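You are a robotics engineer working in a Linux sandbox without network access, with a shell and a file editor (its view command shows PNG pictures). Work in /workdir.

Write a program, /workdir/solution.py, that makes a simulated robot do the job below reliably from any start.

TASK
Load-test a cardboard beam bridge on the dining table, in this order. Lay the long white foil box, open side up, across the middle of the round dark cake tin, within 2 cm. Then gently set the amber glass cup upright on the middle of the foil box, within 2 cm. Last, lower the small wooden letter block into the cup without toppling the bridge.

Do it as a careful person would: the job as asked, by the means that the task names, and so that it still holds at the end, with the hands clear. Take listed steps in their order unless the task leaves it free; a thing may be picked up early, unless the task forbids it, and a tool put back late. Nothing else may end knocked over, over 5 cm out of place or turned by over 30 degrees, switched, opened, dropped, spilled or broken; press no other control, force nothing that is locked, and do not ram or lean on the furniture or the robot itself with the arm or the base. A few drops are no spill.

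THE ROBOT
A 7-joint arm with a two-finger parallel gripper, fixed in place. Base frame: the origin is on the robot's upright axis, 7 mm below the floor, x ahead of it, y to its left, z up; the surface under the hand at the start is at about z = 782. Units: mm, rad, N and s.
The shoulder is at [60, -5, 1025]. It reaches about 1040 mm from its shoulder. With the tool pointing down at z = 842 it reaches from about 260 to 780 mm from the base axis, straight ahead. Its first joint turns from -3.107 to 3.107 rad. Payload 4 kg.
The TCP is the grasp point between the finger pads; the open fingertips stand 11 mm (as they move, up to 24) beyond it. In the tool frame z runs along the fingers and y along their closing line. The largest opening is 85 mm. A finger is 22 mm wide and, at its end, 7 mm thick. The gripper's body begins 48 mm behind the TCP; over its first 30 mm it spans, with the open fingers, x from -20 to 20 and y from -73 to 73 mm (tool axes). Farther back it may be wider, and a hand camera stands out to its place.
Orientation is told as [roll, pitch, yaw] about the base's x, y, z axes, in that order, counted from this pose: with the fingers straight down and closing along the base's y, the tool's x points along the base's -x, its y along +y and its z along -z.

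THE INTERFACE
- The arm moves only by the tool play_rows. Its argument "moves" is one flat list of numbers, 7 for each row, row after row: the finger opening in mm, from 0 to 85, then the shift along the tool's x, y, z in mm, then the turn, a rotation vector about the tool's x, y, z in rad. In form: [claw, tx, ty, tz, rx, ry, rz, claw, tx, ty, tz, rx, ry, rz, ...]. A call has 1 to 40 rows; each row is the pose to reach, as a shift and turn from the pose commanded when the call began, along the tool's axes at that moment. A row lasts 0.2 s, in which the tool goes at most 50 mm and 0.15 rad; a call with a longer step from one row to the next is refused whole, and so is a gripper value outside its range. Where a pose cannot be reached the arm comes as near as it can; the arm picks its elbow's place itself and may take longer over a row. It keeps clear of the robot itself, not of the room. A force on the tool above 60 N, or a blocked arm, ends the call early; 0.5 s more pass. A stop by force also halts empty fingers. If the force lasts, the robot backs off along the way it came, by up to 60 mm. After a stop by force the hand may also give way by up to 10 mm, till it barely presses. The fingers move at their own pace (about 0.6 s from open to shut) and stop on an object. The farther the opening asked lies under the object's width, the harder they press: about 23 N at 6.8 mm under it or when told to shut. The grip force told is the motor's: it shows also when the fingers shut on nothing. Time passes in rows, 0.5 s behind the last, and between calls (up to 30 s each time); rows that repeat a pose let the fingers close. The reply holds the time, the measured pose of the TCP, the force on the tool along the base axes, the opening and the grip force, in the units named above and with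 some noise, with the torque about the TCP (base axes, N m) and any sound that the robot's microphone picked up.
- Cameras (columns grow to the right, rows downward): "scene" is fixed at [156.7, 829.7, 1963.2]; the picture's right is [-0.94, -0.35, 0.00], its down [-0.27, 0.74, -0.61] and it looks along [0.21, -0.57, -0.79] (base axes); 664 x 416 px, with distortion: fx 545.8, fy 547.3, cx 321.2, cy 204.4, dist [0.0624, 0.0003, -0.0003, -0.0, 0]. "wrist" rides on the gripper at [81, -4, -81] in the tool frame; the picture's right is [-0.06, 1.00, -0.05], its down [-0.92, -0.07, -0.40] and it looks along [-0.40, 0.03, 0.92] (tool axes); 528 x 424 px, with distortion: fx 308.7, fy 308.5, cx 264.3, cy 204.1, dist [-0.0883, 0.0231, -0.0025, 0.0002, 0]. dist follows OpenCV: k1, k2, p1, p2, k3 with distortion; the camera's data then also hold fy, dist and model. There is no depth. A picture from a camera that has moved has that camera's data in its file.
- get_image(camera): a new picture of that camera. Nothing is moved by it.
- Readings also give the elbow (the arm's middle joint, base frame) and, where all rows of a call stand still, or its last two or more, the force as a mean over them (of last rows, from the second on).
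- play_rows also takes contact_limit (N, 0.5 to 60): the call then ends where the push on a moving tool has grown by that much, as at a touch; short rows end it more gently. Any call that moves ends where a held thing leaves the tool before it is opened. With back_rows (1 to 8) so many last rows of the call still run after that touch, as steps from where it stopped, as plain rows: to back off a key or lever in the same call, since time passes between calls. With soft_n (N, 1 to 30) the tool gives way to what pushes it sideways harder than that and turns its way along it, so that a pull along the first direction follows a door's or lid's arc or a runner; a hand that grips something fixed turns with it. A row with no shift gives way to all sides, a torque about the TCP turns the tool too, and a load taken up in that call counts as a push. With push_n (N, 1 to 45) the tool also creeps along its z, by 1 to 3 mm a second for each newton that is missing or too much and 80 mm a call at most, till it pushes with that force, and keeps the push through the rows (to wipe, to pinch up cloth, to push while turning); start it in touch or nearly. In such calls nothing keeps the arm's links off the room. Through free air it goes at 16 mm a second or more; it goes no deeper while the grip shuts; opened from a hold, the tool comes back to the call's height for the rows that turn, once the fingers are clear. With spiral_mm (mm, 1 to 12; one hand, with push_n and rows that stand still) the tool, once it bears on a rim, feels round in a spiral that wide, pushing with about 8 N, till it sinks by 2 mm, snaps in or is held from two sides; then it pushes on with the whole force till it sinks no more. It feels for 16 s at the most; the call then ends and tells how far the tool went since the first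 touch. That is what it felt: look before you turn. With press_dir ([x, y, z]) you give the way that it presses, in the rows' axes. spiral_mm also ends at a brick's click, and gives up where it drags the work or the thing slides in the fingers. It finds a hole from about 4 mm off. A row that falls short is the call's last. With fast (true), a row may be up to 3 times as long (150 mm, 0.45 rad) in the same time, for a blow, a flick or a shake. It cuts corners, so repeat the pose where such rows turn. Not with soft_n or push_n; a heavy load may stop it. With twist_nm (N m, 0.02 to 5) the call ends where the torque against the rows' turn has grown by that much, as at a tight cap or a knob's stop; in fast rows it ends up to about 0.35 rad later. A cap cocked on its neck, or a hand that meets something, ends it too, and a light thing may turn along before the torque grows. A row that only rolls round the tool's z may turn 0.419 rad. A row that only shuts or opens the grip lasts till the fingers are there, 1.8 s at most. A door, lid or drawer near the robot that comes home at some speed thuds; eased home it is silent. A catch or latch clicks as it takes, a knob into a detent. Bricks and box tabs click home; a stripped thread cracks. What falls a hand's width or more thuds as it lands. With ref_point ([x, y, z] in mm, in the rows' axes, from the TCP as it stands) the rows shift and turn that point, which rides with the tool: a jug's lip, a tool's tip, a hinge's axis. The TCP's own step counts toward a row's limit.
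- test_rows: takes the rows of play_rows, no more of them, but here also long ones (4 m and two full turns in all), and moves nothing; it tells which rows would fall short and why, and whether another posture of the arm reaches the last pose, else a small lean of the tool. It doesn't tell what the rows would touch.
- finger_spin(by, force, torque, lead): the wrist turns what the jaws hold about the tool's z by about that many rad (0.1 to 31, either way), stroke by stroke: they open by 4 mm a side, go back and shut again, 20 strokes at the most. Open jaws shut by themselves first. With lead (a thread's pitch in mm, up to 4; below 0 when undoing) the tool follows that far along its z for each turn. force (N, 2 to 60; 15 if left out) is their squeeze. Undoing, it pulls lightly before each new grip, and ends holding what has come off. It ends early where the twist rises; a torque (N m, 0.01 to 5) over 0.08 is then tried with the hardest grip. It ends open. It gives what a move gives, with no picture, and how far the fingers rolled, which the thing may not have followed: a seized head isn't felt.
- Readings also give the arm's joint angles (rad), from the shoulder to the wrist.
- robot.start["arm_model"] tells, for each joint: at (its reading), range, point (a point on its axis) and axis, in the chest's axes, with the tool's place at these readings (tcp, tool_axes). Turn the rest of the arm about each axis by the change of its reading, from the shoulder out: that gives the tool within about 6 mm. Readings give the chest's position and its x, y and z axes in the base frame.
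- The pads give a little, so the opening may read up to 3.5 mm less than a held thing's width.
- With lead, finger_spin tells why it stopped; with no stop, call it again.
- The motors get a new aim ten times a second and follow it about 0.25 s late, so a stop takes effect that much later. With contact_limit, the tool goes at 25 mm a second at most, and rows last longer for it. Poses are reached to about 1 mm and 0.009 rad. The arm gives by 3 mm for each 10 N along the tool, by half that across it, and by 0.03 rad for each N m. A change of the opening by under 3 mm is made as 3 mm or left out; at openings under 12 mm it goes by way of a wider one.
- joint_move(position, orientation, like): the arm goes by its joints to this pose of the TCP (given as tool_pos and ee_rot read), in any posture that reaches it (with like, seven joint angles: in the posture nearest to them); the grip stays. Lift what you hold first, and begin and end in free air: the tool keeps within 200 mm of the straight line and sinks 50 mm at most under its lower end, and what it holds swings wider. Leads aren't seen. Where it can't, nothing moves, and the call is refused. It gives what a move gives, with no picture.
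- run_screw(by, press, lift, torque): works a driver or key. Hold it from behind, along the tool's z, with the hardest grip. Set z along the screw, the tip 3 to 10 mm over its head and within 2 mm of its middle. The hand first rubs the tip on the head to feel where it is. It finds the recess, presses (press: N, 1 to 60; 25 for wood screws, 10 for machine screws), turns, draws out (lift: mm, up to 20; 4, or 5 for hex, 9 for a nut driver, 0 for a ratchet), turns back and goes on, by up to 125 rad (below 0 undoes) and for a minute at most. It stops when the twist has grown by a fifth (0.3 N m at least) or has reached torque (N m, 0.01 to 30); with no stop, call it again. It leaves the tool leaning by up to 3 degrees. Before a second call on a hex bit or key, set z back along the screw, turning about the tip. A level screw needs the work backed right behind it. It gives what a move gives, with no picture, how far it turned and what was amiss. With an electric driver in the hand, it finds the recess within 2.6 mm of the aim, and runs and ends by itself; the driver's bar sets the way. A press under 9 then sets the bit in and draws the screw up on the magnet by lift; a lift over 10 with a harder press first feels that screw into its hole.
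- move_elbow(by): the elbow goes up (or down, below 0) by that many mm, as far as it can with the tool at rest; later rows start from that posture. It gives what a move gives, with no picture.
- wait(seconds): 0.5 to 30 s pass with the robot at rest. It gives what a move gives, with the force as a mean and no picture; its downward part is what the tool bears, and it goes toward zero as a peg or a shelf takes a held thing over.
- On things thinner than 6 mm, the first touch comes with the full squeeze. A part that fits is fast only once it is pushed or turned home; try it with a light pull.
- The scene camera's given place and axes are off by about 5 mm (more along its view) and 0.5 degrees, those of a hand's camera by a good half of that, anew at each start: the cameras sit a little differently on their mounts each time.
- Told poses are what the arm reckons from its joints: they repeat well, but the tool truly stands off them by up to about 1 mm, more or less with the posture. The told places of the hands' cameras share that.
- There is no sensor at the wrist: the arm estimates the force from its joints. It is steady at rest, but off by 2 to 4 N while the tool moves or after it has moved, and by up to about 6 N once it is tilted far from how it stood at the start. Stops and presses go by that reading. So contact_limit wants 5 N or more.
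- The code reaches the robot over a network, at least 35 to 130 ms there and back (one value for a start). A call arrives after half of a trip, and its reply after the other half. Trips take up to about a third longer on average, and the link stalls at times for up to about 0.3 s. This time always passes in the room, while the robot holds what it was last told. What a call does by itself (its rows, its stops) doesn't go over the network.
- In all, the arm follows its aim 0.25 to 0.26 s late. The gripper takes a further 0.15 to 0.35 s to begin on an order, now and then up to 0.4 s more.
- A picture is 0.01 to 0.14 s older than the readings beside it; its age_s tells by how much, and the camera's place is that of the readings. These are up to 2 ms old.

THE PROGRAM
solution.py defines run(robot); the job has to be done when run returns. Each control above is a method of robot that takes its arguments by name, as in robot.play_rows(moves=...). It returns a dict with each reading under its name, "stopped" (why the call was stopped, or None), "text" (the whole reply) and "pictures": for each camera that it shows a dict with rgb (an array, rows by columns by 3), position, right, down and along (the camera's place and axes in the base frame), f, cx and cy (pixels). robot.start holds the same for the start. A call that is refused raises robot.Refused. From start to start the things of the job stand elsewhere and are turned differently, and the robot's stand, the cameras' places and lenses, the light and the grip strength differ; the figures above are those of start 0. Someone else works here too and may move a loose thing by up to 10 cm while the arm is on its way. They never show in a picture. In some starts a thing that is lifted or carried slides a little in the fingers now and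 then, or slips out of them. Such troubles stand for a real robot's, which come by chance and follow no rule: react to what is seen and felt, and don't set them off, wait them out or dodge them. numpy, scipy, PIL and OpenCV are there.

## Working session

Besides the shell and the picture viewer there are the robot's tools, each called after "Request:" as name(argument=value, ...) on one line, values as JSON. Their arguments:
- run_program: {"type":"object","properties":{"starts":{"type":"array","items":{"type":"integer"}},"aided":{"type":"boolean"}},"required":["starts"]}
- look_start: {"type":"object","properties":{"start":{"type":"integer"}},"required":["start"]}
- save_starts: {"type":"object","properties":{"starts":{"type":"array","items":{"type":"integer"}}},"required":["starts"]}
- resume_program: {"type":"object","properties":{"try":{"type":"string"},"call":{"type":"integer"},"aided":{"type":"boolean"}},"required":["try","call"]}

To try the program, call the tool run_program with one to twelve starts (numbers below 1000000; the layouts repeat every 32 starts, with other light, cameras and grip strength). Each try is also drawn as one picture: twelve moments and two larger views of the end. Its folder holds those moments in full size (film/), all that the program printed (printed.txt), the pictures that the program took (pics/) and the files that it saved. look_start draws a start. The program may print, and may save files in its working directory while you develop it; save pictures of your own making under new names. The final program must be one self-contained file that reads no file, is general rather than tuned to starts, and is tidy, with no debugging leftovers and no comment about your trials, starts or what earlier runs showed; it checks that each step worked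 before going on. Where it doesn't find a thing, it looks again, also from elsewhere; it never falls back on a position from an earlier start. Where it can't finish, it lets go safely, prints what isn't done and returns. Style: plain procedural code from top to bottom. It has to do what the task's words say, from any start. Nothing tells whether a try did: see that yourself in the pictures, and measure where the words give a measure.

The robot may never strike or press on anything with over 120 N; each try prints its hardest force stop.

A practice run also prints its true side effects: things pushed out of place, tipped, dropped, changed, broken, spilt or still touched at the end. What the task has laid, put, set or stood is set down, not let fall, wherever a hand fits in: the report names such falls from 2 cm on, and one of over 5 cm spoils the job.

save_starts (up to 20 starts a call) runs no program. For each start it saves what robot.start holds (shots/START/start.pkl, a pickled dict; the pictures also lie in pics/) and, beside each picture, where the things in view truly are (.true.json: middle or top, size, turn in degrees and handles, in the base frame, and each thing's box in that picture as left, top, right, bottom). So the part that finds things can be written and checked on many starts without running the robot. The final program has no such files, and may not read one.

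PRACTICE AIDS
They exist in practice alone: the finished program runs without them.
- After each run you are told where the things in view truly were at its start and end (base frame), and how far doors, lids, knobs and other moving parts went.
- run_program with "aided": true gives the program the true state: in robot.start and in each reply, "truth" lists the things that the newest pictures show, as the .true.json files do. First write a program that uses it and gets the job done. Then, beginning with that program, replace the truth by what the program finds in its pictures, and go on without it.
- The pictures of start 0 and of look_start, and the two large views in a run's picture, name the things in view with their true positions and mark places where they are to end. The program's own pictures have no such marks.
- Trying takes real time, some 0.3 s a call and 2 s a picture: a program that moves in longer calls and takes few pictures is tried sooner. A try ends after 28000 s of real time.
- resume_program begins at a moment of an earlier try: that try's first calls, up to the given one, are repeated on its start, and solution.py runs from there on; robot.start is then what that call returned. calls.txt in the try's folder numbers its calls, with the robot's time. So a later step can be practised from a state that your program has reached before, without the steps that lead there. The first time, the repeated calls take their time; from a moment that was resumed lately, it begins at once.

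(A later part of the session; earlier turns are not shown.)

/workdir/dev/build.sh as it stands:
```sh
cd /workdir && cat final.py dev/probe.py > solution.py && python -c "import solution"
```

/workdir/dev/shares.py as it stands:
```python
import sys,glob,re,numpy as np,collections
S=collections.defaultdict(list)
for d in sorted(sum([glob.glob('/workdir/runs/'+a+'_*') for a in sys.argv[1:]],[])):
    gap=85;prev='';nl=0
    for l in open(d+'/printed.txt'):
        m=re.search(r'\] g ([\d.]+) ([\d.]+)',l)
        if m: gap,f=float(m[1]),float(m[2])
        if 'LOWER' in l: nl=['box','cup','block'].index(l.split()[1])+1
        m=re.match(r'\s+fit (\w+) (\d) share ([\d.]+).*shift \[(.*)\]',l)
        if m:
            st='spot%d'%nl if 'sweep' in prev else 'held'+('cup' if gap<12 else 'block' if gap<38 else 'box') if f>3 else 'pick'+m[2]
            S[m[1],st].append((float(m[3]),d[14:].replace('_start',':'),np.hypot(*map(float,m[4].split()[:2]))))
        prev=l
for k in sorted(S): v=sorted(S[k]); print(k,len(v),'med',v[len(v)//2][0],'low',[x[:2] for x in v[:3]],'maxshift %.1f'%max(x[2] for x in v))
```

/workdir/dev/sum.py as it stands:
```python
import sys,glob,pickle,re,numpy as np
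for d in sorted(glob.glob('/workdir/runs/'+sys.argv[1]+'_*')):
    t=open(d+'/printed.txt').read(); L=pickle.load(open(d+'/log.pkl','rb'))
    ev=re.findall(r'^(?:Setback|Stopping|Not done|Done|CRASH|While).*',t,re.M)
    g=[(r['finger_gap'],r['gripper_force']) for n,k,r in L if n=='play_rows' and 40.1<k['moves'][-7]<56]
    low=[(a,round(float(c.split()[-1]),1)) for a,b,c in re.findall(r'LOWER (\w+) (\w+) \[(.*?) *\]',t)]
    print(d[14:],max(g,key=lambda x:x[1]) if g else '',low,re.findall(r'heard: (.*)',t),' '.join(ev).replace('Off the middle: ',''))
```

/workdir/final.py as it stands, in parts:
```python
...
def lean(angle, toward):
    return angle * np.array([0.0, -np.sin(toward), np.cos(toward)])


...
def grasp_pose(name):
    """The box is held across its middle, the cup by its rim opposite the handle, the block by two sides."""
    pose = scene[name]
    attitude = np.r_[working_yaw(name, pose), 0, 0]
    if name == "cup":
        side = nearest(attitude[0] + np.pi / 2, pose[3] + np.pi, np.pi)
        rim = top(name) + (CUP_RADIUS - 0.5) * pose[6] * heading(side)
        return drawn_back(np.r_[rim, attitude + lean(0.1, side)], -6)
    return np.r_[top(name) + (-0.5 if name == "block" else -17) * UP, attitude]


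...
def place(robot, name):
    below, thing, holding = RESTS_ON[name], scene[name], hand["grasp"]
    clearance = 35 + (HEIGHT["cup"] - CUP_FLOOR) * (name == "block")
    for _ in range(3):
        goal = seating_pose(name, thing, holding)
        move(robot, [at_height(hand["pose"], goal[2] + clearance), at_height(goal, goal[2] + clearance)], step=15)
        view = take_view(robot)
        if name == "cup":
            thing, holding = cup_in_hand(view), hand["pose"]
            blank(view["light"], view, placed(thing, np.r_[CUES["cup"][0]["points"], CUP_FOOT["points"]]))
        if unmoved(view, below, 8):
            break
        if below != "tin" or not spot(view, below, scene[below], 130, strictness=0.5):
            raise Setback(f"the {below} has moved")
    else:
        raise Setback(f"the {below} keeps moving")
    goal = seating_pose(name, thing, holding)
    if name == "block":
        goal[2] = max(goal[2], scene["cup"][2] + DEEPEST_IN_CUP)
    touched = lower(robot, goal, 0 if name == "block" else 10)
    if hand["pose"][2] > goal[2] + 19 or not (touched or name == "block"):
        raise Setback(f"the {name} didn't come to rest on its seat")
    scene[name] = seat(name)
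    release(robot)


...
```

```bash
cd /workdir && for s in 107 111 102; do grep -B12 -A4 "LOWER block" runs/020_start$s/printed.txt | cut -c1-230; echo; done
```

```text
#49 picture box:[479.0, 395.0, 881.0] 44.0 0 tin:[475.0, 395.0, 820.0] -25.0 0 cup:[481.0, 402.0, 946.0] 51.0 0 block:[601.0, 126.0, 805.0] 50.0 0
    fit block 1 share 1.00 [601.1  126.5  787.51   0.87   0.     0.     1.  ] shift [ 0.38 -0.15  0.26]
    fit block 2 share 1.00 [600.85 126.26 788.11   0.87   0.     0.     1.  ] shift [ 0.13 -0.39  0.86]
#50 play 113.3 [600.6, 126.6, 822.4] [0.0, 0.002, 0.866] F [-2.4, 0.0, -0.9] g 60.5 0.0 j7 -2.367 
#51 picture box:[479.0, 395.0, 881.0] 44.0 0 tin:[475.0, 395.0, 820.0] -25.0 0 cup:[481.0, 402.0, 946.0] 51.0 0 block:[601.0, 126.0, 805.0] 50.0 0
    fit block 1 share 1.00 [601.08 126.27 788.15   0.86   0.     0.     1.  ] shift [0.23 0.   0.03]
#52 play 115.3 [600.6, 126.4, 822.8] [0.0, 0.0, 0.866] F [-2.2, -0.1, -0.9] g 34.7 21.4 j7 -2.367 
#53 play 123.2 [469.4, 387.7, 1056.9] [0.0, 0.004, 2.442] F [0.2, 0.1, -1.0] g 34.7 21.4 j7 -1.497 
#54 picture box:[479.0, 395.0, 881.0] 44.0 0 tin:[475.0, 395.0, 820.0] -25.0 0 cup:[481.0, 402.0, 946.0] 51.0 0 block:[470.0, 388.0, 1032.0] 140.0 1
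    fit cup 1 share 0.77 [469.65 386.95 905.36   0.87   0.     0.     1.  ] shift [-1.01 -0.94 -1.46]
#55 play 127.3 [471.0, 387.3, 976.1] [0.0, 0.004, 2.45] F [-0.4, -0.7, -1.8] g 34.7 20.4 j7 -1.51 
#56 play 131.7 [469.7, 388.0, 956.0] [0.002, -0.005, 2.44] F [0.4, 0.4, -2.1] g 34.7 21.5 j7 -1.517 
    LOWER block False [-0.83  0.36  0.18]
#57 play 133.2 [469.7, 388.0, 955.8] [0.002, -0.005, 2.442] F [0.0, 0.1, -1.6] g 40.0 0.0 j7 -1.517 
#58 play 135.2 [469.8, 387.8, 1016.0] [0.002, -0.005, 2.442] F [-0.6, 0.1, -0.2] g 40.0 0.1 j7 -1.506 
#59 play 136.8 [470.1, 387.6, 1184.4] [-0.058, -0.002, 2.44] F [0.5, -0.8, -0.6] g 40.0 0.0 j7 -1.48 
#60 play 140.2 [474.1, 397.4, 1184.4] [0.004, 0.117, -2.384] F [-1.0, -0.5, -0.5] g 85.1 0.1 j7 -0.077 

#47 picture box:[526.0, 422.0, 871.0] 42.0 0 tin:[524.0, 418.0, 809.0] -96.0 0 cup:[528.0, 427.0, 936.0] 41.0 0 block:[604.0, 133.0, 794.0] -44.0 0
    fit block 1 share 1.00 [603.81 133.24 776.62   0.81   0.     0.     1.  ] shift [ 0.41 -0.25  0.29]
    fit block 2 share 1.00 [603.51 133.55 775.63   0.8    0.     0.     1.  ] shift [ 0.11  0.06 -0.7 ]
#48 play 118.3 [603.7, 133.3, 810.4] [0.002, 0.002, 2.377] F [0.7, 0.1, 0.5] g 60.0 0.1 j7 -1.03 
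#49 picture box:[526.0, 422.0, 871.0] 42.0 0 tin:[524.0, 418.0, 809.0] -96.0 0 cup:[528.0, 427.0, 936.0] 41.0 0 block:[604.0, 133.0, 794.0] -44.0 0
    fit block 1 share 1.00 [603.64 133.14 776.42   0.81   0.     0.     1.  ] shift [ 0.12 -0.41  0.79]
#50 play 120.2 [603.8, 133.4, 810.6] [0.002, 0.002, 2.377] F [0.7, 0.2, 0.8] g 35.0 44.1 j7 -1.03 
#51 play 128.0 [514.9, 415.8, 1047.5] [0.005, -0.002, 2.267] F [0.5, 0.9, -1.5] g 35.0 44.5 j7 -1.62 
#52 picture box:[526.0, 422.0, 871.0] 42.0 0 tin:[524.0, 418.0, 809.0] -96.0 0 cup:[528.0, 427.0, 936.0] 41.0 0 block:[514.0, 416.0, 1032.0] -50.0 0
    fit cup 1 share 0.86 [514.96 414.58 895.62   0.7    0.     0.     1.  ] shift [ 0.95 -1.61 -0.75]
#53 play 132.2 [514.9, 416.3, 964.7] [-0.003, 0.0, 2.276] F [0.9, -0.3, -0.4] g 35.0 44.6 j7 -1.614 
#54 play 136.4 [514.3, 415.7, 947.0] [0.005, 0.002, 2.271] F [0.2, 1.1, -1.1] g 35.0 44.5 j7 -1.623 
    LOWER block False [ 0.02 -0.31  1.62]
#55 play 138.0 [514.3, 415.7, 946.6] [0.005, 0.002, 2.271] F [0.0, 1.0, -0.9] g 39.5 0.0 j7 -1.623 
#56 play 140.0 [514.0, 415.5, 1006.4] [0.003, 0.004, 2.271] F [0.7, 1.1, -1.3] g 39.5 0.1 j7 -1.618 
#57 play 141.8 [514.2, 416.4, 1167.8] [-0.173, -0.005, 2.269] F [0.1, 1.4, -1.3] g 39.5 0.1 j7 -1.614 
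#58 play 145.4 [508.1, 441.7, 1168.3] [0.003, 0.243, -2.402] F [-0.3, 1.7, -2.2] g 85.1 0.0 j7 -0.089 

#47 picture box:[571.0, 296.0, 874.0] 31.0 0 tin:[569.0, 296.0, 813.0] 169.0 0 cup:[577.0, 300.0, 939.0] 32.0 0 block:[590.0, 9.0, 798.0] -62.0 0
    fit block 1 share 1.00 [589.86   9.98 779.57   0.48   0.     0.     1.  ] shift [0.01 0.3  1.06]
    fit block 2 share 1.00 [590.22   9.39 780.74   0.48   0.     0.     1.  ] shift [ 0.37 -0.29  2.24]
#48 play 112.1 [590.4, 9.5, 814.9] [-0.004, -0.004, 2.047] F [0.3, -0.6, -1.0] g 59.9 0.0 j7 -1.056 
#49 picture box:[571.0, 296.0, 874.0] 31.0 0 tin:[569.0, 296.0, 813.0] 169.0 0 cup:[577.0, 300.0, 939.0] 32.0 0 block:[590.0, 9.0, 798.0] -62.0 0
    fit block 1 share 1.00 [589.79  10.   780.35   0.48   0.     0.     1.  ] shift [-0.43  0.61 -0.39]
#50 play 114.0 [590.4, 9.5, 815.0] [-0.004, -0.004, 2.047] F [0.5, -0.6, -0.9] g 34.8 33.0 j7 -1.056 
#51 play 121.6 [561.4, 292.1, 1048.3] [0.002, -0.003, 2.124] F [-0.1, -1.4, -0.5] g 34.8 33.3 j7 -1.522 
#52 picture box:[571.0, 296.0, 874.0] 31.0 0 tin:[569.0, 296.0, 813.0] 169.0 0 cup:[577.0, 300.0, 939.0] 32.0 0 block:[561.0, 292.0, 1029.0] -58.0 0
    fit cup 1 share 0.75 [561.84 290.26 898.42   0.56   0.     0.     1.  ] shift [-0.87 -0.64 -0.46]
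#53 play 125.6 [563.0, 291.0, 967.9] [-0.01, 0.0, 2.124] F [0.5, -1.0, -0.4] g 34.8 33.2 j7 -1.529 
#54 play 129.9 [562.8, 290.9, 948.1] [-0.007, -0.009, 2.124] F [0.0, -0.4, 0.1] g 34.8 33.5 j7 -1.524 
    LOWER block False [-0.08 -0.13  0.22]
#55 play 131.1 [562.9, 291.0, 948.1] [0.002, -0.005, 2.124] F [0.6, 0.5, -0.6] g 39.7 0.1 j7 -1.525 
#56 play 133.2 [562.6, 291.0, 1007.9] [0.0, -0.005, 2.124] F [0.1, -1.0, -1.5] g 40.0 0.0 j7 -1.525 
#57 play 134.7 [563.2, 290.1, 1176.0] [-0.091, -0.002, 2.124] F [0.8, -0.7, -1.4] g 39.7 0.2 j7 -1.527 
#58 play 138.0 [571.1, 287.2, 1175.7] [-0.005, 0.139, -2.616] F [0.8, -1.5, -1.1] g 85.3 0.1 j7 -0.024 
```

```bash
cd /workdir && python - <<'E'
s=open('final.py').read()
def rep(a,b):
    global s
    assert s.count(a)==1,(a,s.count(a))
    s=s.replace(a,b)
rep('0 if name == "block" else 10)','0 if name == "block" else 15)')
open('dev/final_v20.py','w').write(s)
rep('attitude + lean(0.1, side)], -6)','attitude + lean(0.12, side)], -11)')
open('final.py','w').write(s)
E
sh dev/build.sh; cat dev/slides.py; for s in 102 107 112; do grep -A22 "PICK cup" runs/020_start$s/printed.txt | cut -c1-200 | grep -v fit; echo; done
```

```text
import sys; sys.path[:0]=['/workdir','/workdir/dev']
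import glob,pickle,numpy as np,re, final as F
N=dict(box='kitchen foil box', cup='ribbed glass cup', block='letter block')
n0=0
for d in sorted(sum([glob.glob('/workdir/runs/'+a+'_*') for a in sys.argv[1:]],[])):
    L=pickle.load(open(d+'/log.pkl','rb')); T={}; s=''; big=False
    for i,(n,k,r) in enumerate(L):
        if 'tool_pos' in r:
            p=r
            if n=='play_rows' and not any(k['moves'][-6:]): g=(F.measured_pose(r),dict(T))
        if n=='get_image':
            for x in r['truth']: T[x['name']]=x
            if p['gripper_force']>3:
                nm='cup' if p['finger_gap']<10 else 'block' if p['finger_gap']<38 else 'box'
                h=F.measured_pose(p); t=T[N[nm]]
                e=(t['centre']-h[:3])@F.tool_axes(h)-(g[1][N[nm]]['centre']-g[0][:3])@F.tool_axes(g[0])
                s+=f" {nm} {e.round().astype(int)} t{t['tilt']}"; big|=np.abs(e).max()>3.5
    low=[round(float(c.split()[-1])) for a,b,c in re.findall(r'LOWER (\w+) (\w+) \[(.*?) *\]',open(d+'/printed.txt').read())]
    if big or max(low+[0])>3: print(d[14:],s,low)
    else: n0+=1
print('quiet',n0)
    PICK cup
#30 play 76.6 [612.4, -95.9, 904.4] [-0.098, 0.002, -0.146] F [-0.3, -0.5, 0.2] g 35.9 0.1 j7 -2.985 
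#31 picture box:[571.0, 296.0, 874.0] 31.0 0 tin:[569.0, 296.0, 813.0] 169.0 0 cup:[595.0, -176.0, 821.0] -114.0 0 block:[590.0, 9.0, 798.0] -62.0 0
#32 play 79.4 [612.3, -100.8, 855.7] [-0.096, 0.002, -0.145] F [0.0, 0.5, -1.2] g 35.9 0.0 j7 -2.887 
#33 picture box:[571.0, 296.0, 874.0] 31.0 0 tin:[569.0, 296.0, 813.0] 169.0 0 cup:[595.0, -176.0, 821.0] -114.0 0 block:[590.0, 9.0, 798.0] -62.0 0
#34 play 80.8 [612.0, -100.8, 855.7] [-0.099, -0.005, -0.147] F [0.0, -1.0, -0.5] g 4.9 39.7 j7 -2.889 
#35 play 88.6 [519.4, 249.5, 1008.7] [-0.1, -0.007, 2.381] F [0.2, -1.1, -1.4] g 3.2 39.3 j7 -1.236 
#36 picture box:[571.0, 296.0, 874.0] 31.0 0 tin:[569.0, 296.0, 813.0] 169.0 0 cup:[574.0, 302.0, 972.0] 33.0 1 block:[590.0, 9.0, 798.0] -62.0 0
#37 play 89.8 [520.4, 248.3, 996.7] [-0.082, -0.005, 2.358] F [-0.9, 0.0, -2.0] g 3.2 39.1 j7 -1.258 
#38 play 94.9 [521.3, 248.5, 976.3] [-0.091, 0.002, 2.36] F [0.4, -0.5, -0.5] g 3.5 39.0 j7 -1.258 stopped in row 23: the force on the tool
    LOWER cup True [ 0.59 -0.52 -0.35]
#39 play 96.1 [521.2, 248.4, 976.2] [-0.091, 0.002, 2.358] F [0.2, -0.6, -0.3] g 30.0 0.0 j7 -1.258 
#40 play 98.0 [516.9, 244.4, 1036.0] [-0.091, 0.002, 2.358] F [-0.1, -0.3, -0.5] g 30.0 0.1 j7 -1.258 
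#41 play 99.4 [517.0, 244.7, 1175.2] [-0.091, 0.002, 2.358] F [0.6, -0.3, -0.7] g 30.0 0.1 j7 -1.265 
#42 play 102.3 [571.9, 287.9, 1177.0] [0.004, 0.14, -2.616] F [0.3, 0.0, -1.1] g 85.3 0.1 j7 -0.035 
#43 picture box:[571.0, 296.0, 874.0] 31.0 0 tin:[569.0, 296.0, 813.0] 169.0 0 cup:[577.0, 300.0, 939.0] 32.0 0 block:[590.0, 9.0, 798.0] -62.0 0
    sweep tin span 160 score 1.36 [571.33 296.27 776.     0.53]

    PICK cup
#32 play 75.3 [618.6, 9.9, 912.2] [-0.099, 0.0, 0.042] F [-0.6, 0.2, -0.1] g 35.6 0.0 j7 -2.965 
#33 picture box:[479.0, 395.0, 881.0] 44.0 0 tin:[475.0, 395.0, 820.0] -25.0 0 cup:[617.0, -73.0, 829.0] -105.0 0 block:[601.0, 126.0, 805.0] 50.0 0
#34 play 78.1 [618.3, 5.0, 863.3] [-0.099, 0.0, 0.042] F [-0.7, 0.5, 0.9] g 35.6 0.0 j7 -2.904 
#35 picture box:[479.0, 395.0, 881.0] 44.0 0 tin:[475.0, 395.0, 820.0] -25.0 0 cup:[617.0, -73.0, 829.0] -105.0 0 block:[601.0, 126.0, 805.0] 50.0 0
#36 play 79.4 [618.1, 4.5, 864.4] [-0.099, 0.0, 0.042] F [-0.7, -0.3, 0.2] g 5.3 21.0 j7 -2.904 
#37 play 87.2 [442.2, 334.1, 1015.8] [-0.098, 0.0, 2.653] F [0.3, -1.2, -6.3] g 3.9 18.8 j7 -1.203 
#38 picture box:[479.0, 395.0, 881.0] 44.0 0 tin:[475.0, 395.0, 820.0] -25.0 0 cup:[483.0, 399.0, 968.0] 49.0 2 block:[601.0, 126.0, 805.0] 50.0 0
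#39 play 88.2 [442.2, 335.5, 1012.2] [-0.134, -0.002, 2.686] F [-0.8, 1.4, -7.1] g 3.9 19.2 j7 -1.155 
#40 play 93.1 [442.7, 334.2, 992.3] [-0.132, -0.002, 2.684] F [-1.7, -0.7, -4.9] g 3.9 19.2 j7 -1.152 stopped in row 21: the force on the tool
    LOWER cup True [ 0.33 -0.51  0.83]
#41 play 94.5 [442.6, 335.1, 992.5] [-0.134, -0.002, 2.684] F [-1.7, -0.2, -0.9] g 29.9 0.1 j7 -1.154 
#42 play 96.3 [438.5, 327.6, 1052.0] [-0.134, -0.002, 2.684] F [-0.9, -0.2, -0.7] g 29.9 0.0 j7 -1.148 
#43 play 97.7 [439.1, 327.0, 1184.7] [-0.136, -0.002, 2.686] F [-0.1, -0.4, -1.2] g 29.9 0.1 j7 -1.164 
#44 play 100.8 [473.9, 397.8, 1184.0] [-0.003, 0.12, -2.384] F [-1.5, -1.0, -0.9] g 85.1 0.0 j7 -0.07 
#45 picture box:[479.0, 395.0, 881.0] 44.0 0 tin:[475.0, 395.0, 820.0] -25.0 0 cup:[481.0, 402.0, 946.0] 51.0 0 block:[601.0, 126.0, 805.0] 50.0 0
    sweep tin span 160 score 1.17 [476.76 394.27 786.     0.76]

    PICK cup
#30 play 79.9 [645.7, -39.7, 910.6] [-0.104, -0.002, -0.036] F [0.7, 2.3, 0.0] g 35.9 0.0 j7 -2.998 
#31 picture box:[552.0, 351.0, 880.0] 36.0 0 tin:[550.0, 351.0, 819.0] -112.0 0 cup:[637.0, -121.0, 827.0] -109.0 0 block:[611.0, 83.0, 804.0] 71.0 0
#32 play 82.7 [645.3, -45.3, 862.3] [-0.096, 0.004, -0.037] F [0.1, 2.7, 1.1] g 35.9 0.1 j7 -2.941 
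#33 picture box:[552.0, 351.0, 880.0] 36.0 0 tin:[550.0, 351.0, 819.0] -112.0 0 cup:[637.0, -121.0, 827.0] -109.0 0 block:[611.0, 83.0, 804.0] 71.0 0
#34 play 84.0 [645.2, -45.5, 862.4] [-0.096, 0.002, -0.038] F [-0.4, 2.4, 1.2] g 5.2 48.8 j7 -2.941 
#35 play 91.9 [509.1, 299.4, 1016.2] [-0.094, 0.002, 2.5] F [0.1, -1.6, -2.0] g 5.2 48.4 j7 -1.262 
#36 picture box:[552.0, 351.0, 880.0] 36.0 0 tin:[550.0, 351.0, 819.0] -112.0 0 cup:[557.0, 357.0, 980.0] 37.0 1 block:[611.0, 83.0, 804.0] 71.0 0
#37 play 93.2 [510.0, 299.8, 1001.6] [-0.103, 0.004, 2.49] F [-0.7, 0.8, -1.2] g 5.2 48.7 j7 -1.269 
#38 play 99.0 [510.0, 299.2, 980.6] [-0.105, 0.002, 2.49] F [-0.1, 1.8, 0.0] g 5.2 48.8 j7 -1.267 stopped in row 26: the force on the tool
    LOWER cup True [ 0.47 -0.12 -0.97]
#39 play 100.4 [509.7, 299.3, 980.2] [-0.103, 0.002, 2.49] F [-0.8, 0.5, -1.4] g 30.0 0.1 j7 -1.269 
#40 play 102.4 [505.7, 294.6, 1040.2] [-0.103, 0.002, 2.49] F [-0.5, 1.0, -1.2] g 30.0 0.1 j7 -1.26 
#41 play 103.9 [504.9, 294.9, 1182.0] [-0.103, 0.002, 2.49] F [-0.3, 0.4, -1.0] g 30.0 0.1 j7 -1.258 
#42 play 106.9 [549.3, 339.7, 1181.1] [0.002, 0.178, -2.517] F [-1.7, 1.7, 0.4] g 85.1 0.1 j7 -0.051 
#43 picture box:[552.0, 351.0, 880.0] 36.0 0 tin:[550.0, 351.0, 819.0] -112.0 0 cup:[558.0, 357.0, 945.0] 36.0 0 block:[611.0, 83.0, 804.0] 71.0 0
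    sweep tin span 160 score 1.34 [553.36 351.01 782.     0.62]
```

Request:
run_program(starts=[118,119,120,121,122,123,124,125,126,127,128,129], aided=true)

```text
start 118: the program ran to its end; ended at 159 s after 70 calls; force stops 0; side effects: none; picture: runs/021_start118/film.png
truly, at the start (base frame, mm): kitchen foil box middle [553.0, -47.0, 805.0], turned 73.0 degrees; cake tin middle [602.0, 345.0, 814.0], turned 17.0 degrees; ribbed glass cup middle [676.0, -148.0, 823.0], turned -112.0 degrees; letter block middle [668.0, 50.0, 799.0], turned 16.0 degrees
truly, at the end (base frame, mm): kitchen foil box middle [602.0, 346.0, 876.0], turned -148.0 degrees; cake tin middle [602.0, 345.0, 814.0], turned 17.0 degrees; ribbed glass cup middle [610.0, 351.0, 941.0], turned 33.0 degrees; letter block middle [596.0, 343.0, 922.0], turned 32.0 degrees
truly, parts that move: left table leaf slides from 0 (shut) to 250 (open) mm: 0 at the start, 0 to 0 on the way, 0 at the end

start 119: the program ran to its end; ended at 143 s after 59 calls; force stops 0; side effects: none; picture: runs/021_start119/film.png
truly, at the start (base frame, mm): kitchen foil box middle [476.0, 28.0, 812.0], turned -105.0 degrees; cake tin middle [511.0, 401.0, 821.0], turned -118.0 degrees; ribbed glass cup middle [612.0, -61.0, 829.0], turned -110.0 degrees; letter block middle [591.0, 134.0, 806.0], turned 73.0 degrees; wooden place mat middle [556.0, 47.0, 786.0], turned -92.0 degrees
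truly, at the end (base frame, mm): kitchen foil box middle [512.0, 406.0, 882.0], turned 42.0 degrees; cake tin middle [512.0, 402.0, 821.0], turned -118.0 degrees; ribbed glass cup middle [516.0, 415.0, 947.0], turned 44.0 degrees; letter block middle [503.0, 403.0, 929.0], turned 134.0 degrees
truly, parts that move: left table leaf slides from 0 (shut) to 250 (open) mm: 0 at the start, 0 to 0 on the way, 0 at the end

start 120: the program ran to its end; ended at 140 s after 59 calls; force stops 0; side effects: none; picture: runs/021_start120/film.png
truly, at the start (base frame, mm): kitchen foil box middle [550.0, -65.0, 812.0], turned 63.0 degrees; cake tin middle [610.0, 284.0, 821.0], turned 157.0 degrees; ribbed glass cup middle [666.0, -180.0, 829.0], turned -114.0 degrees; letter block middle [688.0, 16.0, 806.0], turned -153.0 degrees
truly, at the end (base frame, mm): kitchen foil box middle [611.0, 284.0, 883.0], turned -153.0 degrees; cake tin middle [611.0, 284.0, 821.0], turned 157.0 degrees; ribbed glass cup middle [620.0, 288.0, 948.0], turned 26.0 degrees; letter block middle [604.0, 280.0, 929.0], turned -154.0 degrees

start 121: the program ran to its end; ended at 158 s after 74 calls; force stops 0; side effects: none; picture: runs/021_start121/film.png
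truly, at the start (base frame, mm): kitchen foil box middle [481.0, -86.0, 804.0], turned 76.0 degrees; cake tin middle [568.0, 282.0, 813.0], turned -20.0 degrees; ribbed glass cup middle [611.0, -198.0, 821.0], turned -114.0 degrees; letter block middle [621.0, 14.0, 798.0], turned 67.0 degrees; preserve jar middle [502.0, -392.0, 823.0], turned -110.0 degrees
truly, at the end (base frame, mm): kitchen foil box middle [569.0, 284.0, 874.0], turned -150.0 degrees; cake tin middle [570.0, 284.0, 813.0], turned -20.0 degrees; ribbed glass cup middle [578.0, 287.0, 939.0], turned 28.0 degrees; letter block middle [563.0, 281.0, 921.0], turned 117.0 degrees
truly, parts that move: left table leaf slides from 0 (shut) to 250 (open) mm: 0 at the start, 0 to 0 on the way, 0 at the end

start 122: the program ran to its end; ended at 197 s after 87 calls; force stops 0; side effects: none; picture: runs/021_start122/film.png
truly, at the start (base frame, mm): kitchen foil box middle [485.0, -66.0, 802.0], turned 80.0 degrees; cake tin middle [558.0, 309.0, 810.0], turned -93.0 degrees; ribbed glass cup middle [604.0, -179.0, 819.0], turned -113.0 degrees; letter block middle [612.0, 17.0, 795.0], turned 177.0 degrees
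truly, at the end (base frame, mm): kitchen foil box middle [561.0, 308.0, 871.0], turned -148.0 degrees; cake tin middle [558.0, 309.0, 810.0], turned -93.0 degrees; ribbed glass cup middle [571.0, 314.0, 936.0], turned 33.0 degrees; letter block middle [557.0, 305.0, 918.0], turned -149.0 degrees
truly, parts that move: second cream cleaner flip lid turns from 0 (shut) to 150 (open) degrees: -0 at the start, -0 to -0 on the way, -0 at the end; right table leaf slides from 0 (shut) to 250 (open) mm: 0 at the start, 0 to 0 on the way, 0 at the end; left table leaf slides from 0 (shut) to 250 (open) mm: 0 at the start, 0 to 0 on the way, 0 at the end

start 123: the program ran to its end; ended at 135 s after 59 calls; force stops 0; side effects: none; picture: runs/021_start123/film.png
truly, at the start (base frame, mm): kitchen foil box middle [538.0, -31.0, 795.0], turned 5.0 degrees; cake tin middle [630.0, 328.0, 804.0], turned 94.0 degrees; ribbed glass cup middle [669.0, -146.0, 812.0], turned -113.0 degrees; letter block middle [677.0, 49.0, 789.0], turned -171.0 degrees; wooden place mat middle [619.0, -35.0, 769.0], turned -95.0 degrees; gas cylinder middle [546.0, -362.0, 934.0], turned -48.0 degrees
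truly, at the end (base frame, mm): kitchen foil box middle [632.0, 331.0, 865.0], turned 30.0 degrees; cake tin middle [630.0, 328.0, 804.0], turned 94.0 degrees; ribbed glass cup middle [637.0, 338.0, 930.0], turned 34.0 degrees; letter block middle [620.0, 328.0, 912.0], turned -147.0 degrees
truly, parts that move: right table leaf slides from 0 (shut) to 250 (open) mm: 0 at the start, 0 to 0 on the way, 0 at the end

start 124: the program ran to its end; ended at 127 s after 59 calls; force stops 0; side effects: none; picture: runs/021_start124/film.png
truly, at the start (base frame, mm): kitchen foil box middle [544.0, -49.0, 809.0], turned -113.0 degrees; cake tin middle [559.0, 309.0, 817.0], turned 107.0 degrees; ribbed glass cup middle [679.0, -152.0, 826.0], turned -111.0 degrees; letter block middle [671.0, 27.0, 802.0], turned -65.0 degrees; wooden place mat middle [628.0, -42.0, 782.0], turned -93.0 degrees; tinted tumbler middle [509.0, -352.0, 830.0], turned 45.0 degrees
truly, at the end (base frame, mm): kitchen foil box middle [562.0, 302.0, 879.0], turned 32.0 degrees; cake tin middle [559.0, 309.0, 817.0], turned 107.0 degrees; ribbed glass cup middle [570.0, 308.0, 944.0], turned 31.0 degrees; letter block middle [556.0, 301.0, 925.0], turned -61.0 degrees

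start 125: the program ran to its end; ended at 133 s after 62 calls; force stops 0; side effects: none; picture: runs/021_start125/film.png
truly, at the start (base frame, mm): kitchen foil box middle [505.0, -100.0, 805.0], turned -107.0 degrees; cake tin middle [622.0, 202.0, 813.0], turned -113.0 degrees; ribbed glass cup middle [631.0, -219.0, 822.0], turned -114.0 degrees; letter block middle [625.0, -22.0, 798.0], turned -55.0 degrees; soy sauce bottle middle [456.0, -405.0, 870.0], turned -73.0 degrees; wooden place mat middle [586.0, -99.0, 778.0], turned -96.0 degrees
truly, at the end (base frame, mm): kitchen foil box middle [624.0, 203.0, 875.0], turned 20.0 degrees; cake tin middle [622.0, 202.0, 813.0], turned -113.0 degrees; ribbed glass cup middle [630.0, 204.0, 940.0], turned 19.0 degrees; letter block middle [613.0, 199.0, 921.0], turned 18.0 degrees; dried grass bouquet middle [904.0, -113.0, 1133.0], turned -96.0 degrees
truly, parts that move: left table leaf slides from 0 (shut) to 250 (open) mm: 0 at the start, 0 to 0 on the way, 0 at the end

start 126: the program ran to its end; ended at 141 s after 59 calls; force stops 0; side effects: none; picture: runs/021_start126/film.png
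truly, at the start (base frame, mm): kitchen foil box middle [460.0, -3.0, 799.0], turned -180.0 degrees; cake tin middle [541.0, 300.0, 807.0], turned -76.0 degrees; ribbed glass cup middle [596.0, -120.0, 816.0], turned -111.0 degrees; letter block middle [598.0, 76.0, 792.0], turned 158.0 degrees
truly, at the end (base frame, mm): kitchen foil box middle [540.0, 302.0, 869.0], turned -148.0 degrees; cake tin middle [541.0, 300.0, 807.0], turned -76.0 degrees; ribbed glass cup middle [548.0, 305.0, 934.0], turned 32.0 degrees; letter block middle [532.0, 295.0, 915.0], turned -150.0 degrees

start 127: the program ran to its end; ended at 157 s after 70 calls; force stops 0; side effects: none; picture: runs/021_start127/film.png
truly, at the start (base frame, mm): kitchen foil box middle [489.0, 69.0, 802.0], turned -93.0 degrees; cake tin middle [500.0, 445.0, 810.0], turned -105.0 degrees; ribbed glass cup middle [629.0, -8.0, 819.0], turned -105.0 degrees; letter block middle [591.0, 189.0, 795.0], turned 123.0 degrees
truly, at the end (base frame, mm): kitchen foil box middle [502.0, 449.0, 872.0], turned 45.0 degrees; cake tin middle [500.0, 445.0, 810.0], turned -105.0 degrees; ribbed glass cup middle [505.0, 455.0, 937.0], turned 45.0 degrees; letter block middle [492.0, 443.0, 918.0], turned 134.0 degrees

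start 128: the program ran to its end; ended at 183 s after 82 calls; force stops 0; side effects: none; picture: runs/021_start128/film.png
truly, at the start (base frame, mm): kitchen foil box middle [477.0, -51.0, 811.0], turned -106.0 degrees; cake tin middle [548.0, 326.0, 819.0], turned 20.0 degrees; ribbed glass cup middle [605.0, -151.0, 828.0], turned -110.0 degrees; letter block middle [602.0, 49.0, 805.0], turned 159.0 degrees; preserve jar middle [453.0, -362.0, 842.0], turned -161.0 degrees; wooden place mat middle [546.0, -40.0, 785.0], turned -92.0 degrees
truly, at the end (base frame, mm): kitchen foil box middle [550.0, 327.0, 881.0], turned 34.0 degrees; cake tin middle [548.0, 326.0, 819.0], turned 20.0 degrees; ribbed glass cup middle [556.0, 332.0, 946.0], turned 36.0 degrees; letter block middle [543.0, 321.0, 927.0], turned -143.0 degrees
truly, parts that move: left table leaf slides from 0 (shut) to 250 (open) mm: 0 at the start, 0 to 0 on the way, 0 at the end

start 129: the program ran to its end; ended at 143 s after 61 calls; force stops 0; side effects: none; picture: runs/021_start129/film.png
truly, at the start (base frame, mm): kitchen foil box middle [525.0, -13.0, 807.0], turned -97.0 degrees; cake tin middle [607.0, 377.0, 816.0], turned -179.0 degrees; ribbed glass cup middle [664.0, -105.0, 824.0], turned -107.0 degrees; letter block middle [636.0, 101.0, 801.0], turned 38.0 degrees
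truly, at the end (base frame, mm): kitchen foil box middle [610.0, 378.0, 878.0], turned 35.0 degrees; cake tin middle [607.0, 377.0, 816.0], turned -179.0 degrees; ribbed glass cup middle [615.0, 381.0, 943.0], turned 35.0 degrees; letter block middle [601.0, 373.0, 924.0], turned 34.0 degrees
truly, parts that move: right table leaf slides from 0 (shut) to 250 (open) mm: 0 at the start, 0 to 0 on the way, 0 at the end
```

```bash
cd /workdir && python dev/sum.py 021; python dev/shares.py 021 | grep "held\|pick"; python dev/slides.py 021; for d in runs/021_*; do grep -A12 "PICK cup" $d/printed.txt | grep -o " g [0-9]\.[0-9] [0-9.]*" | tr '\n' ' '; grep -A12 "PICK cup" $d/printed.txt | grep picture | tail -1 | grep -o "cup:[^b]*"; done
```

```text
021_start118 (47.4, 24.5) [('box', -3.6), ('cup', 1.1), ('block', 0.2)] [] Setback: the block has moved. Done. box 1 mm, cup 2 mm, block 2 mm.
021_start119 (47.2, 14.9) [('box', 1.8), ('cup', -0.8), ('block', 0.7)] [] Done. box 5 mm, cup 3 mm, block 2 mm.
021_start120 (47.2, 25.6) [('box', -4.5), ('cup', -0.4), ('block', 1.1)] [] Done. box 1 mm, cup 2 mm, block 1 mm.
021_start121 (47.7, 12.7) [('box', -3.2), ('cup', -0.9), ('block', 0.3)] [] Setback: the block has moved. Done. box 1 mm, cup 1 mm, block 3 mm.
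021_start122 (47.2, 18.3) [('box', -4.2), ('cup', -0.1), ('block', 0.1)] [] Setback: the box slipped out of the fingers. Setback: the box slipped out of the fingers. Done. box 2 mm, cup 4 mm, block 2 mm.
021_start123 (46.4, 21.6) [('box', -3.6), ('cup', -1.3), ('block', 0.6)] [] Done. box 3 mm, cup 3 mm, block 1 mm.
021_start124 (47.2, 12.5) [('box', 11.8), ('cup', -1.5), ('block', 0.3)] [] Done. box 7 mm, cup 4 mm, block 2 mm.
021_start125 (46.5, 22.8) [('box', -7.3), ('cup', -1.9), ('block', -0.3)] [] Done. box 3 mm, cup 2 mm, block 1 mm.
021_start126 (47.2, 18.3) [('box', -4.5), ('cup', 1.1), ('block', 0.1)] [] Done. box 2 mm, cup 1 mm, block 1 mm.
021_start127 (47.4, 20.4) [('box', -5.2), ('cup', -1.1), ('block', 0.6)] [] Setback: the block has moved. Done. box 3 mm, cup 2 mm, block 1 mm.
021_start128 (47.2, 13.5) [('box', 3.9), ('box', 14.2), ('cup', -0.4), ('block', 0.2)] [] Setback: the tin has moved. Done. box 1 mm, cup 3 mm, block 2 mm.
021_start129 (47.7, 13.3) [('box', -7.3), ('cup', 0.8), ('block', -0.2)] [] Done. box 1 mm, cup 2 mm, block 2 mm.
('block', 'pick1') 27 med 1.0 low [(0.0, '021:118'), (0.0, '021:127'), (0.19, '021:121')] maxshift 3.3
('block', 'pick2') 12 med 1.0 low [(1.0, '021:118'), (1.0, '021:119'), (1.0, '021:120')] maxshift 1.2
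('box', 'heldcup') 12 med 0.81 low [(0.7, '021:121'), (0.71, '021:122'), (0.71, '021:124')] maxshift 3.8
('box', 'pick1') 30 med 0.93 low [(0.78, '021:119'), (0.81, '021:125'), (0.86, '021:123')] maxshift 1.6
('box', 'pick2') 15 med 0.89 low [(0.6, '021:129'), (0.81, '021:128'), (0.81, '021:128')] maxshift 2.5
('cup', 'heldblock') 12 med 0.82 low [(0.74, '021:120'), (0.74, '021:122'), (0.75, '021:119')] maxshift 2.8
('cup', 'pick1') 24 med 0.93 low [(0.9, '021:129'), (0.91, '021:118'), (0.91, '021:121')] maxshift 1.8
('cup', 'pick2') 12 med 0.93 low [(0.91, '021:118'), (0.91, '021:128'), (0.91, '021:129')] maxshift 1.6
('other', 'heldcup') 12 med 0.83 low [(0.63, '021:127'), (0.7, '021:124'), (0.7, '021:128')] maxshift 0.8
('other', 'pick1') 12 med 0.78 low [(0.72, '021:119'), (0.72, '021:121'), (0.78, '021:118')] maxshift 6.6
('tin', 'heldbox') 15 med 0.75 low [(0.57, '021:124'), (0.62, '021:129'), (0.68, '021:120')] maxshift 8.9
021_start119  box [0 0 2] t0 cup [-2 -1  1] t1 block [ 0 -2  4] t0 [2, -1, 1]
021_start121  box [0 0 0] t0 box [0 0 0] t0 cup [-2  2  2] t1 block [0 0 4] t1 [-3, -1, 0]
021_start122  box [-1  2  0] t0 cup [0 0 3] t1 block [ 0 -1  4] t1 [-4, 0, 0]
021_start123  box [ 1 -1  2] t0 cup [-3  1  4] t1 block [ 0 -1  1] t2 [-4, -1, 1]
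021_start124  box [0 0 1] t0 cup [-2  1  1] t1 block [0 1 4] t1 [12, -1, 0]
021_start128  box [-1  0  4] t0 box [-1  0 18] t0 box [ 0  1 17] t0 cup [-1 -2  5] t3 block [1 0 3] t1 [4, 14, 0, 0]
quiet 6
 g 5.5 82.6  g 5.5 82.3 cup:[609.0, 351.0, 974.0] 32.0 1 
 g 6.5 56.8  g 5.8 55.8 cup:[512.0, 414.0, 982.0] 46.0 1 
 g 5.5 60.3  g 5.5 60.6 cup:[617.0, 288.0, 982.0] 27.0 1 
 g 4.1 18.7  g 4.4 18.5 cup:[574.0, 286.0, 976.0] 29.0 1 
 g 4.5 67.4  g 4.0 65.7 cup:[571.0, 314.0, 969.0] 33.0 1 
 g 5.9 84.5  g 3.5 81.6 cup:[635.0, 341.0, 960.0] 36.0 1 
 g 5.2 40.6  g 5.2 40.8 cup:[568.0, 309.0, 980.0] 33.0 1 
 g 3.8 84.6  g 3.8 84.2 cup:[629.0, 204.0, 978.0] 20.0 0 
 g 5.6 71.3  g 5.3 72.0 cup:[546.0, 306.0, 968.0] 33.0 0 
 g 6.7 85.8  g 6.7 85.4 cup:[507.0, 455.0, 974.0] 43.0 0 
 g 4.3 32.6  g 3.2 31.1 cup:[557.0, 333.0, 979.0] 35.0 3 
 g 5.5 25.9  g 5.5 26.3 cup:[613.0, 382.0, 980.0] 35.0 0 
```

```bash
cd /workdir && for d in runs/019_* runs/02[01]_*; do echo -n "${d:5} "; grep -o " g [0-9.]* [0-9.]*" $d/printed.txt | awk '$3>4{k=($2<10)?"cup":($2<38)?"block":"box"; if(!(k in s)){s[k]=$2"/"$3}} END{print "box",s["box"],"cup",s["cup"],"block",s["block"]}'; done
```

```text
019_start100 box 47.2/23.2 cup 5.2/90.1 block 35.3/54.9
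019_start101 box 47.1/8.9 cup 4.9/27.8 block 35.3/17.8
019_start102 box 47.2/16.1 cup 4.9/40.0 block 34.8/33.7
019_start103 box 47.1/22.7 cup 6.1/90.9 block 34.8/53.9
019_start104 box  cup  block 
019_start105 box 47.4/17.6 cup 6.3/62.0 block 34.8/48.8
019_start106 box 47.5/9.0 cup 4.0/24.7 block 34.8/16.6
019_start107 box 47.6/10.3 cup 5.3/20.5 block 34.7/21.9
019_start108 box 46.8/19.9 cup 5.2/82.9 block 34.8/50.0
019_start109 box 47.5/9.0 cup 5.9/22.1 block 34.8/17.9
019_start110 box 46.8/36.1 cup 6.0/80.5 block 34.8/79.9
019_start14 box 46.4/27.9 cup 6.1/85.4 block 34.9/84.8
020_start102 box 47.2/16.1 cup 4.9/39.7 block 34.8/33.0
020_start104 box 47.6/10.1 cup 4.7/26.3 block 34.7/21.5
020_start105 box 47.4/17.5 cup 5.9/61.8 block 34.8/48.7
020_start107 box 47.6/10.4 cup 5.3/21.0 block 34.7/21.4
020_start111 box 47.1/20.9 cup 5.3/73.1 block 35.0/44.1
020_start112 box 47.4/19.7 cup 5.2/48.8 block 34.8/49.7
020_start113 box 46.8/32.1 cup 6.0/77.7 block 34.9/76.6
020_start114 box 47.5/9.7 cup 6.0/26.3 block 34.8/21.3
020_start115 box 47.2/16.9 cup 6.0/58.7 block 35.1/46.8
020_start116 box 47.6/15.5 cup 6.1/50.9 block 34.8/30.4
020_start117 box 47.7/13.0 cup 6.0/42.3 block 34.8/25.3
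020_start29 box 46.1/19.8 cup 3.6/83.5 block 35.3/53.0
021_start118 box 47.4/24.5 cup 5.5/82.6 block 34.8/65.5
021_start119 box 47.2/14.6 cup 6.5/56.8 block 34.9/33.8
021_start120 box 47.2/25.6 cup 5.5/60.3 block 34.8/60.3
021_start121 box 47.7/10.8 cup 4.1/18.7 block 35.1/20.5
021_start122 box 47.2/18.3 cup 4.5/67.4 block 34.7/41.8
021_start123 box 46.4/21.6 cup 5.9/84.5 block 34.7/50.3
021_start124 box 47.2/11.6 cup 5.2/40.6 block 34.9/25.7
021_start125 box 46.5/22.8 cup 3.8/84.6 block 34.6/52.9
021_start126 box 47.2/18.3 cup 5.6/71.3 block 34.6/43.0
021_start127 box 47.4/20.0 cup 6.7/85.8 block 34.8/50.4
021_start128 box 47.5/10.6 cup 4.3/32.6 block 34.7/20.6
021_start129 box 47.7/10.2 cup 5.5/25.9 block 34.8/21.0
```

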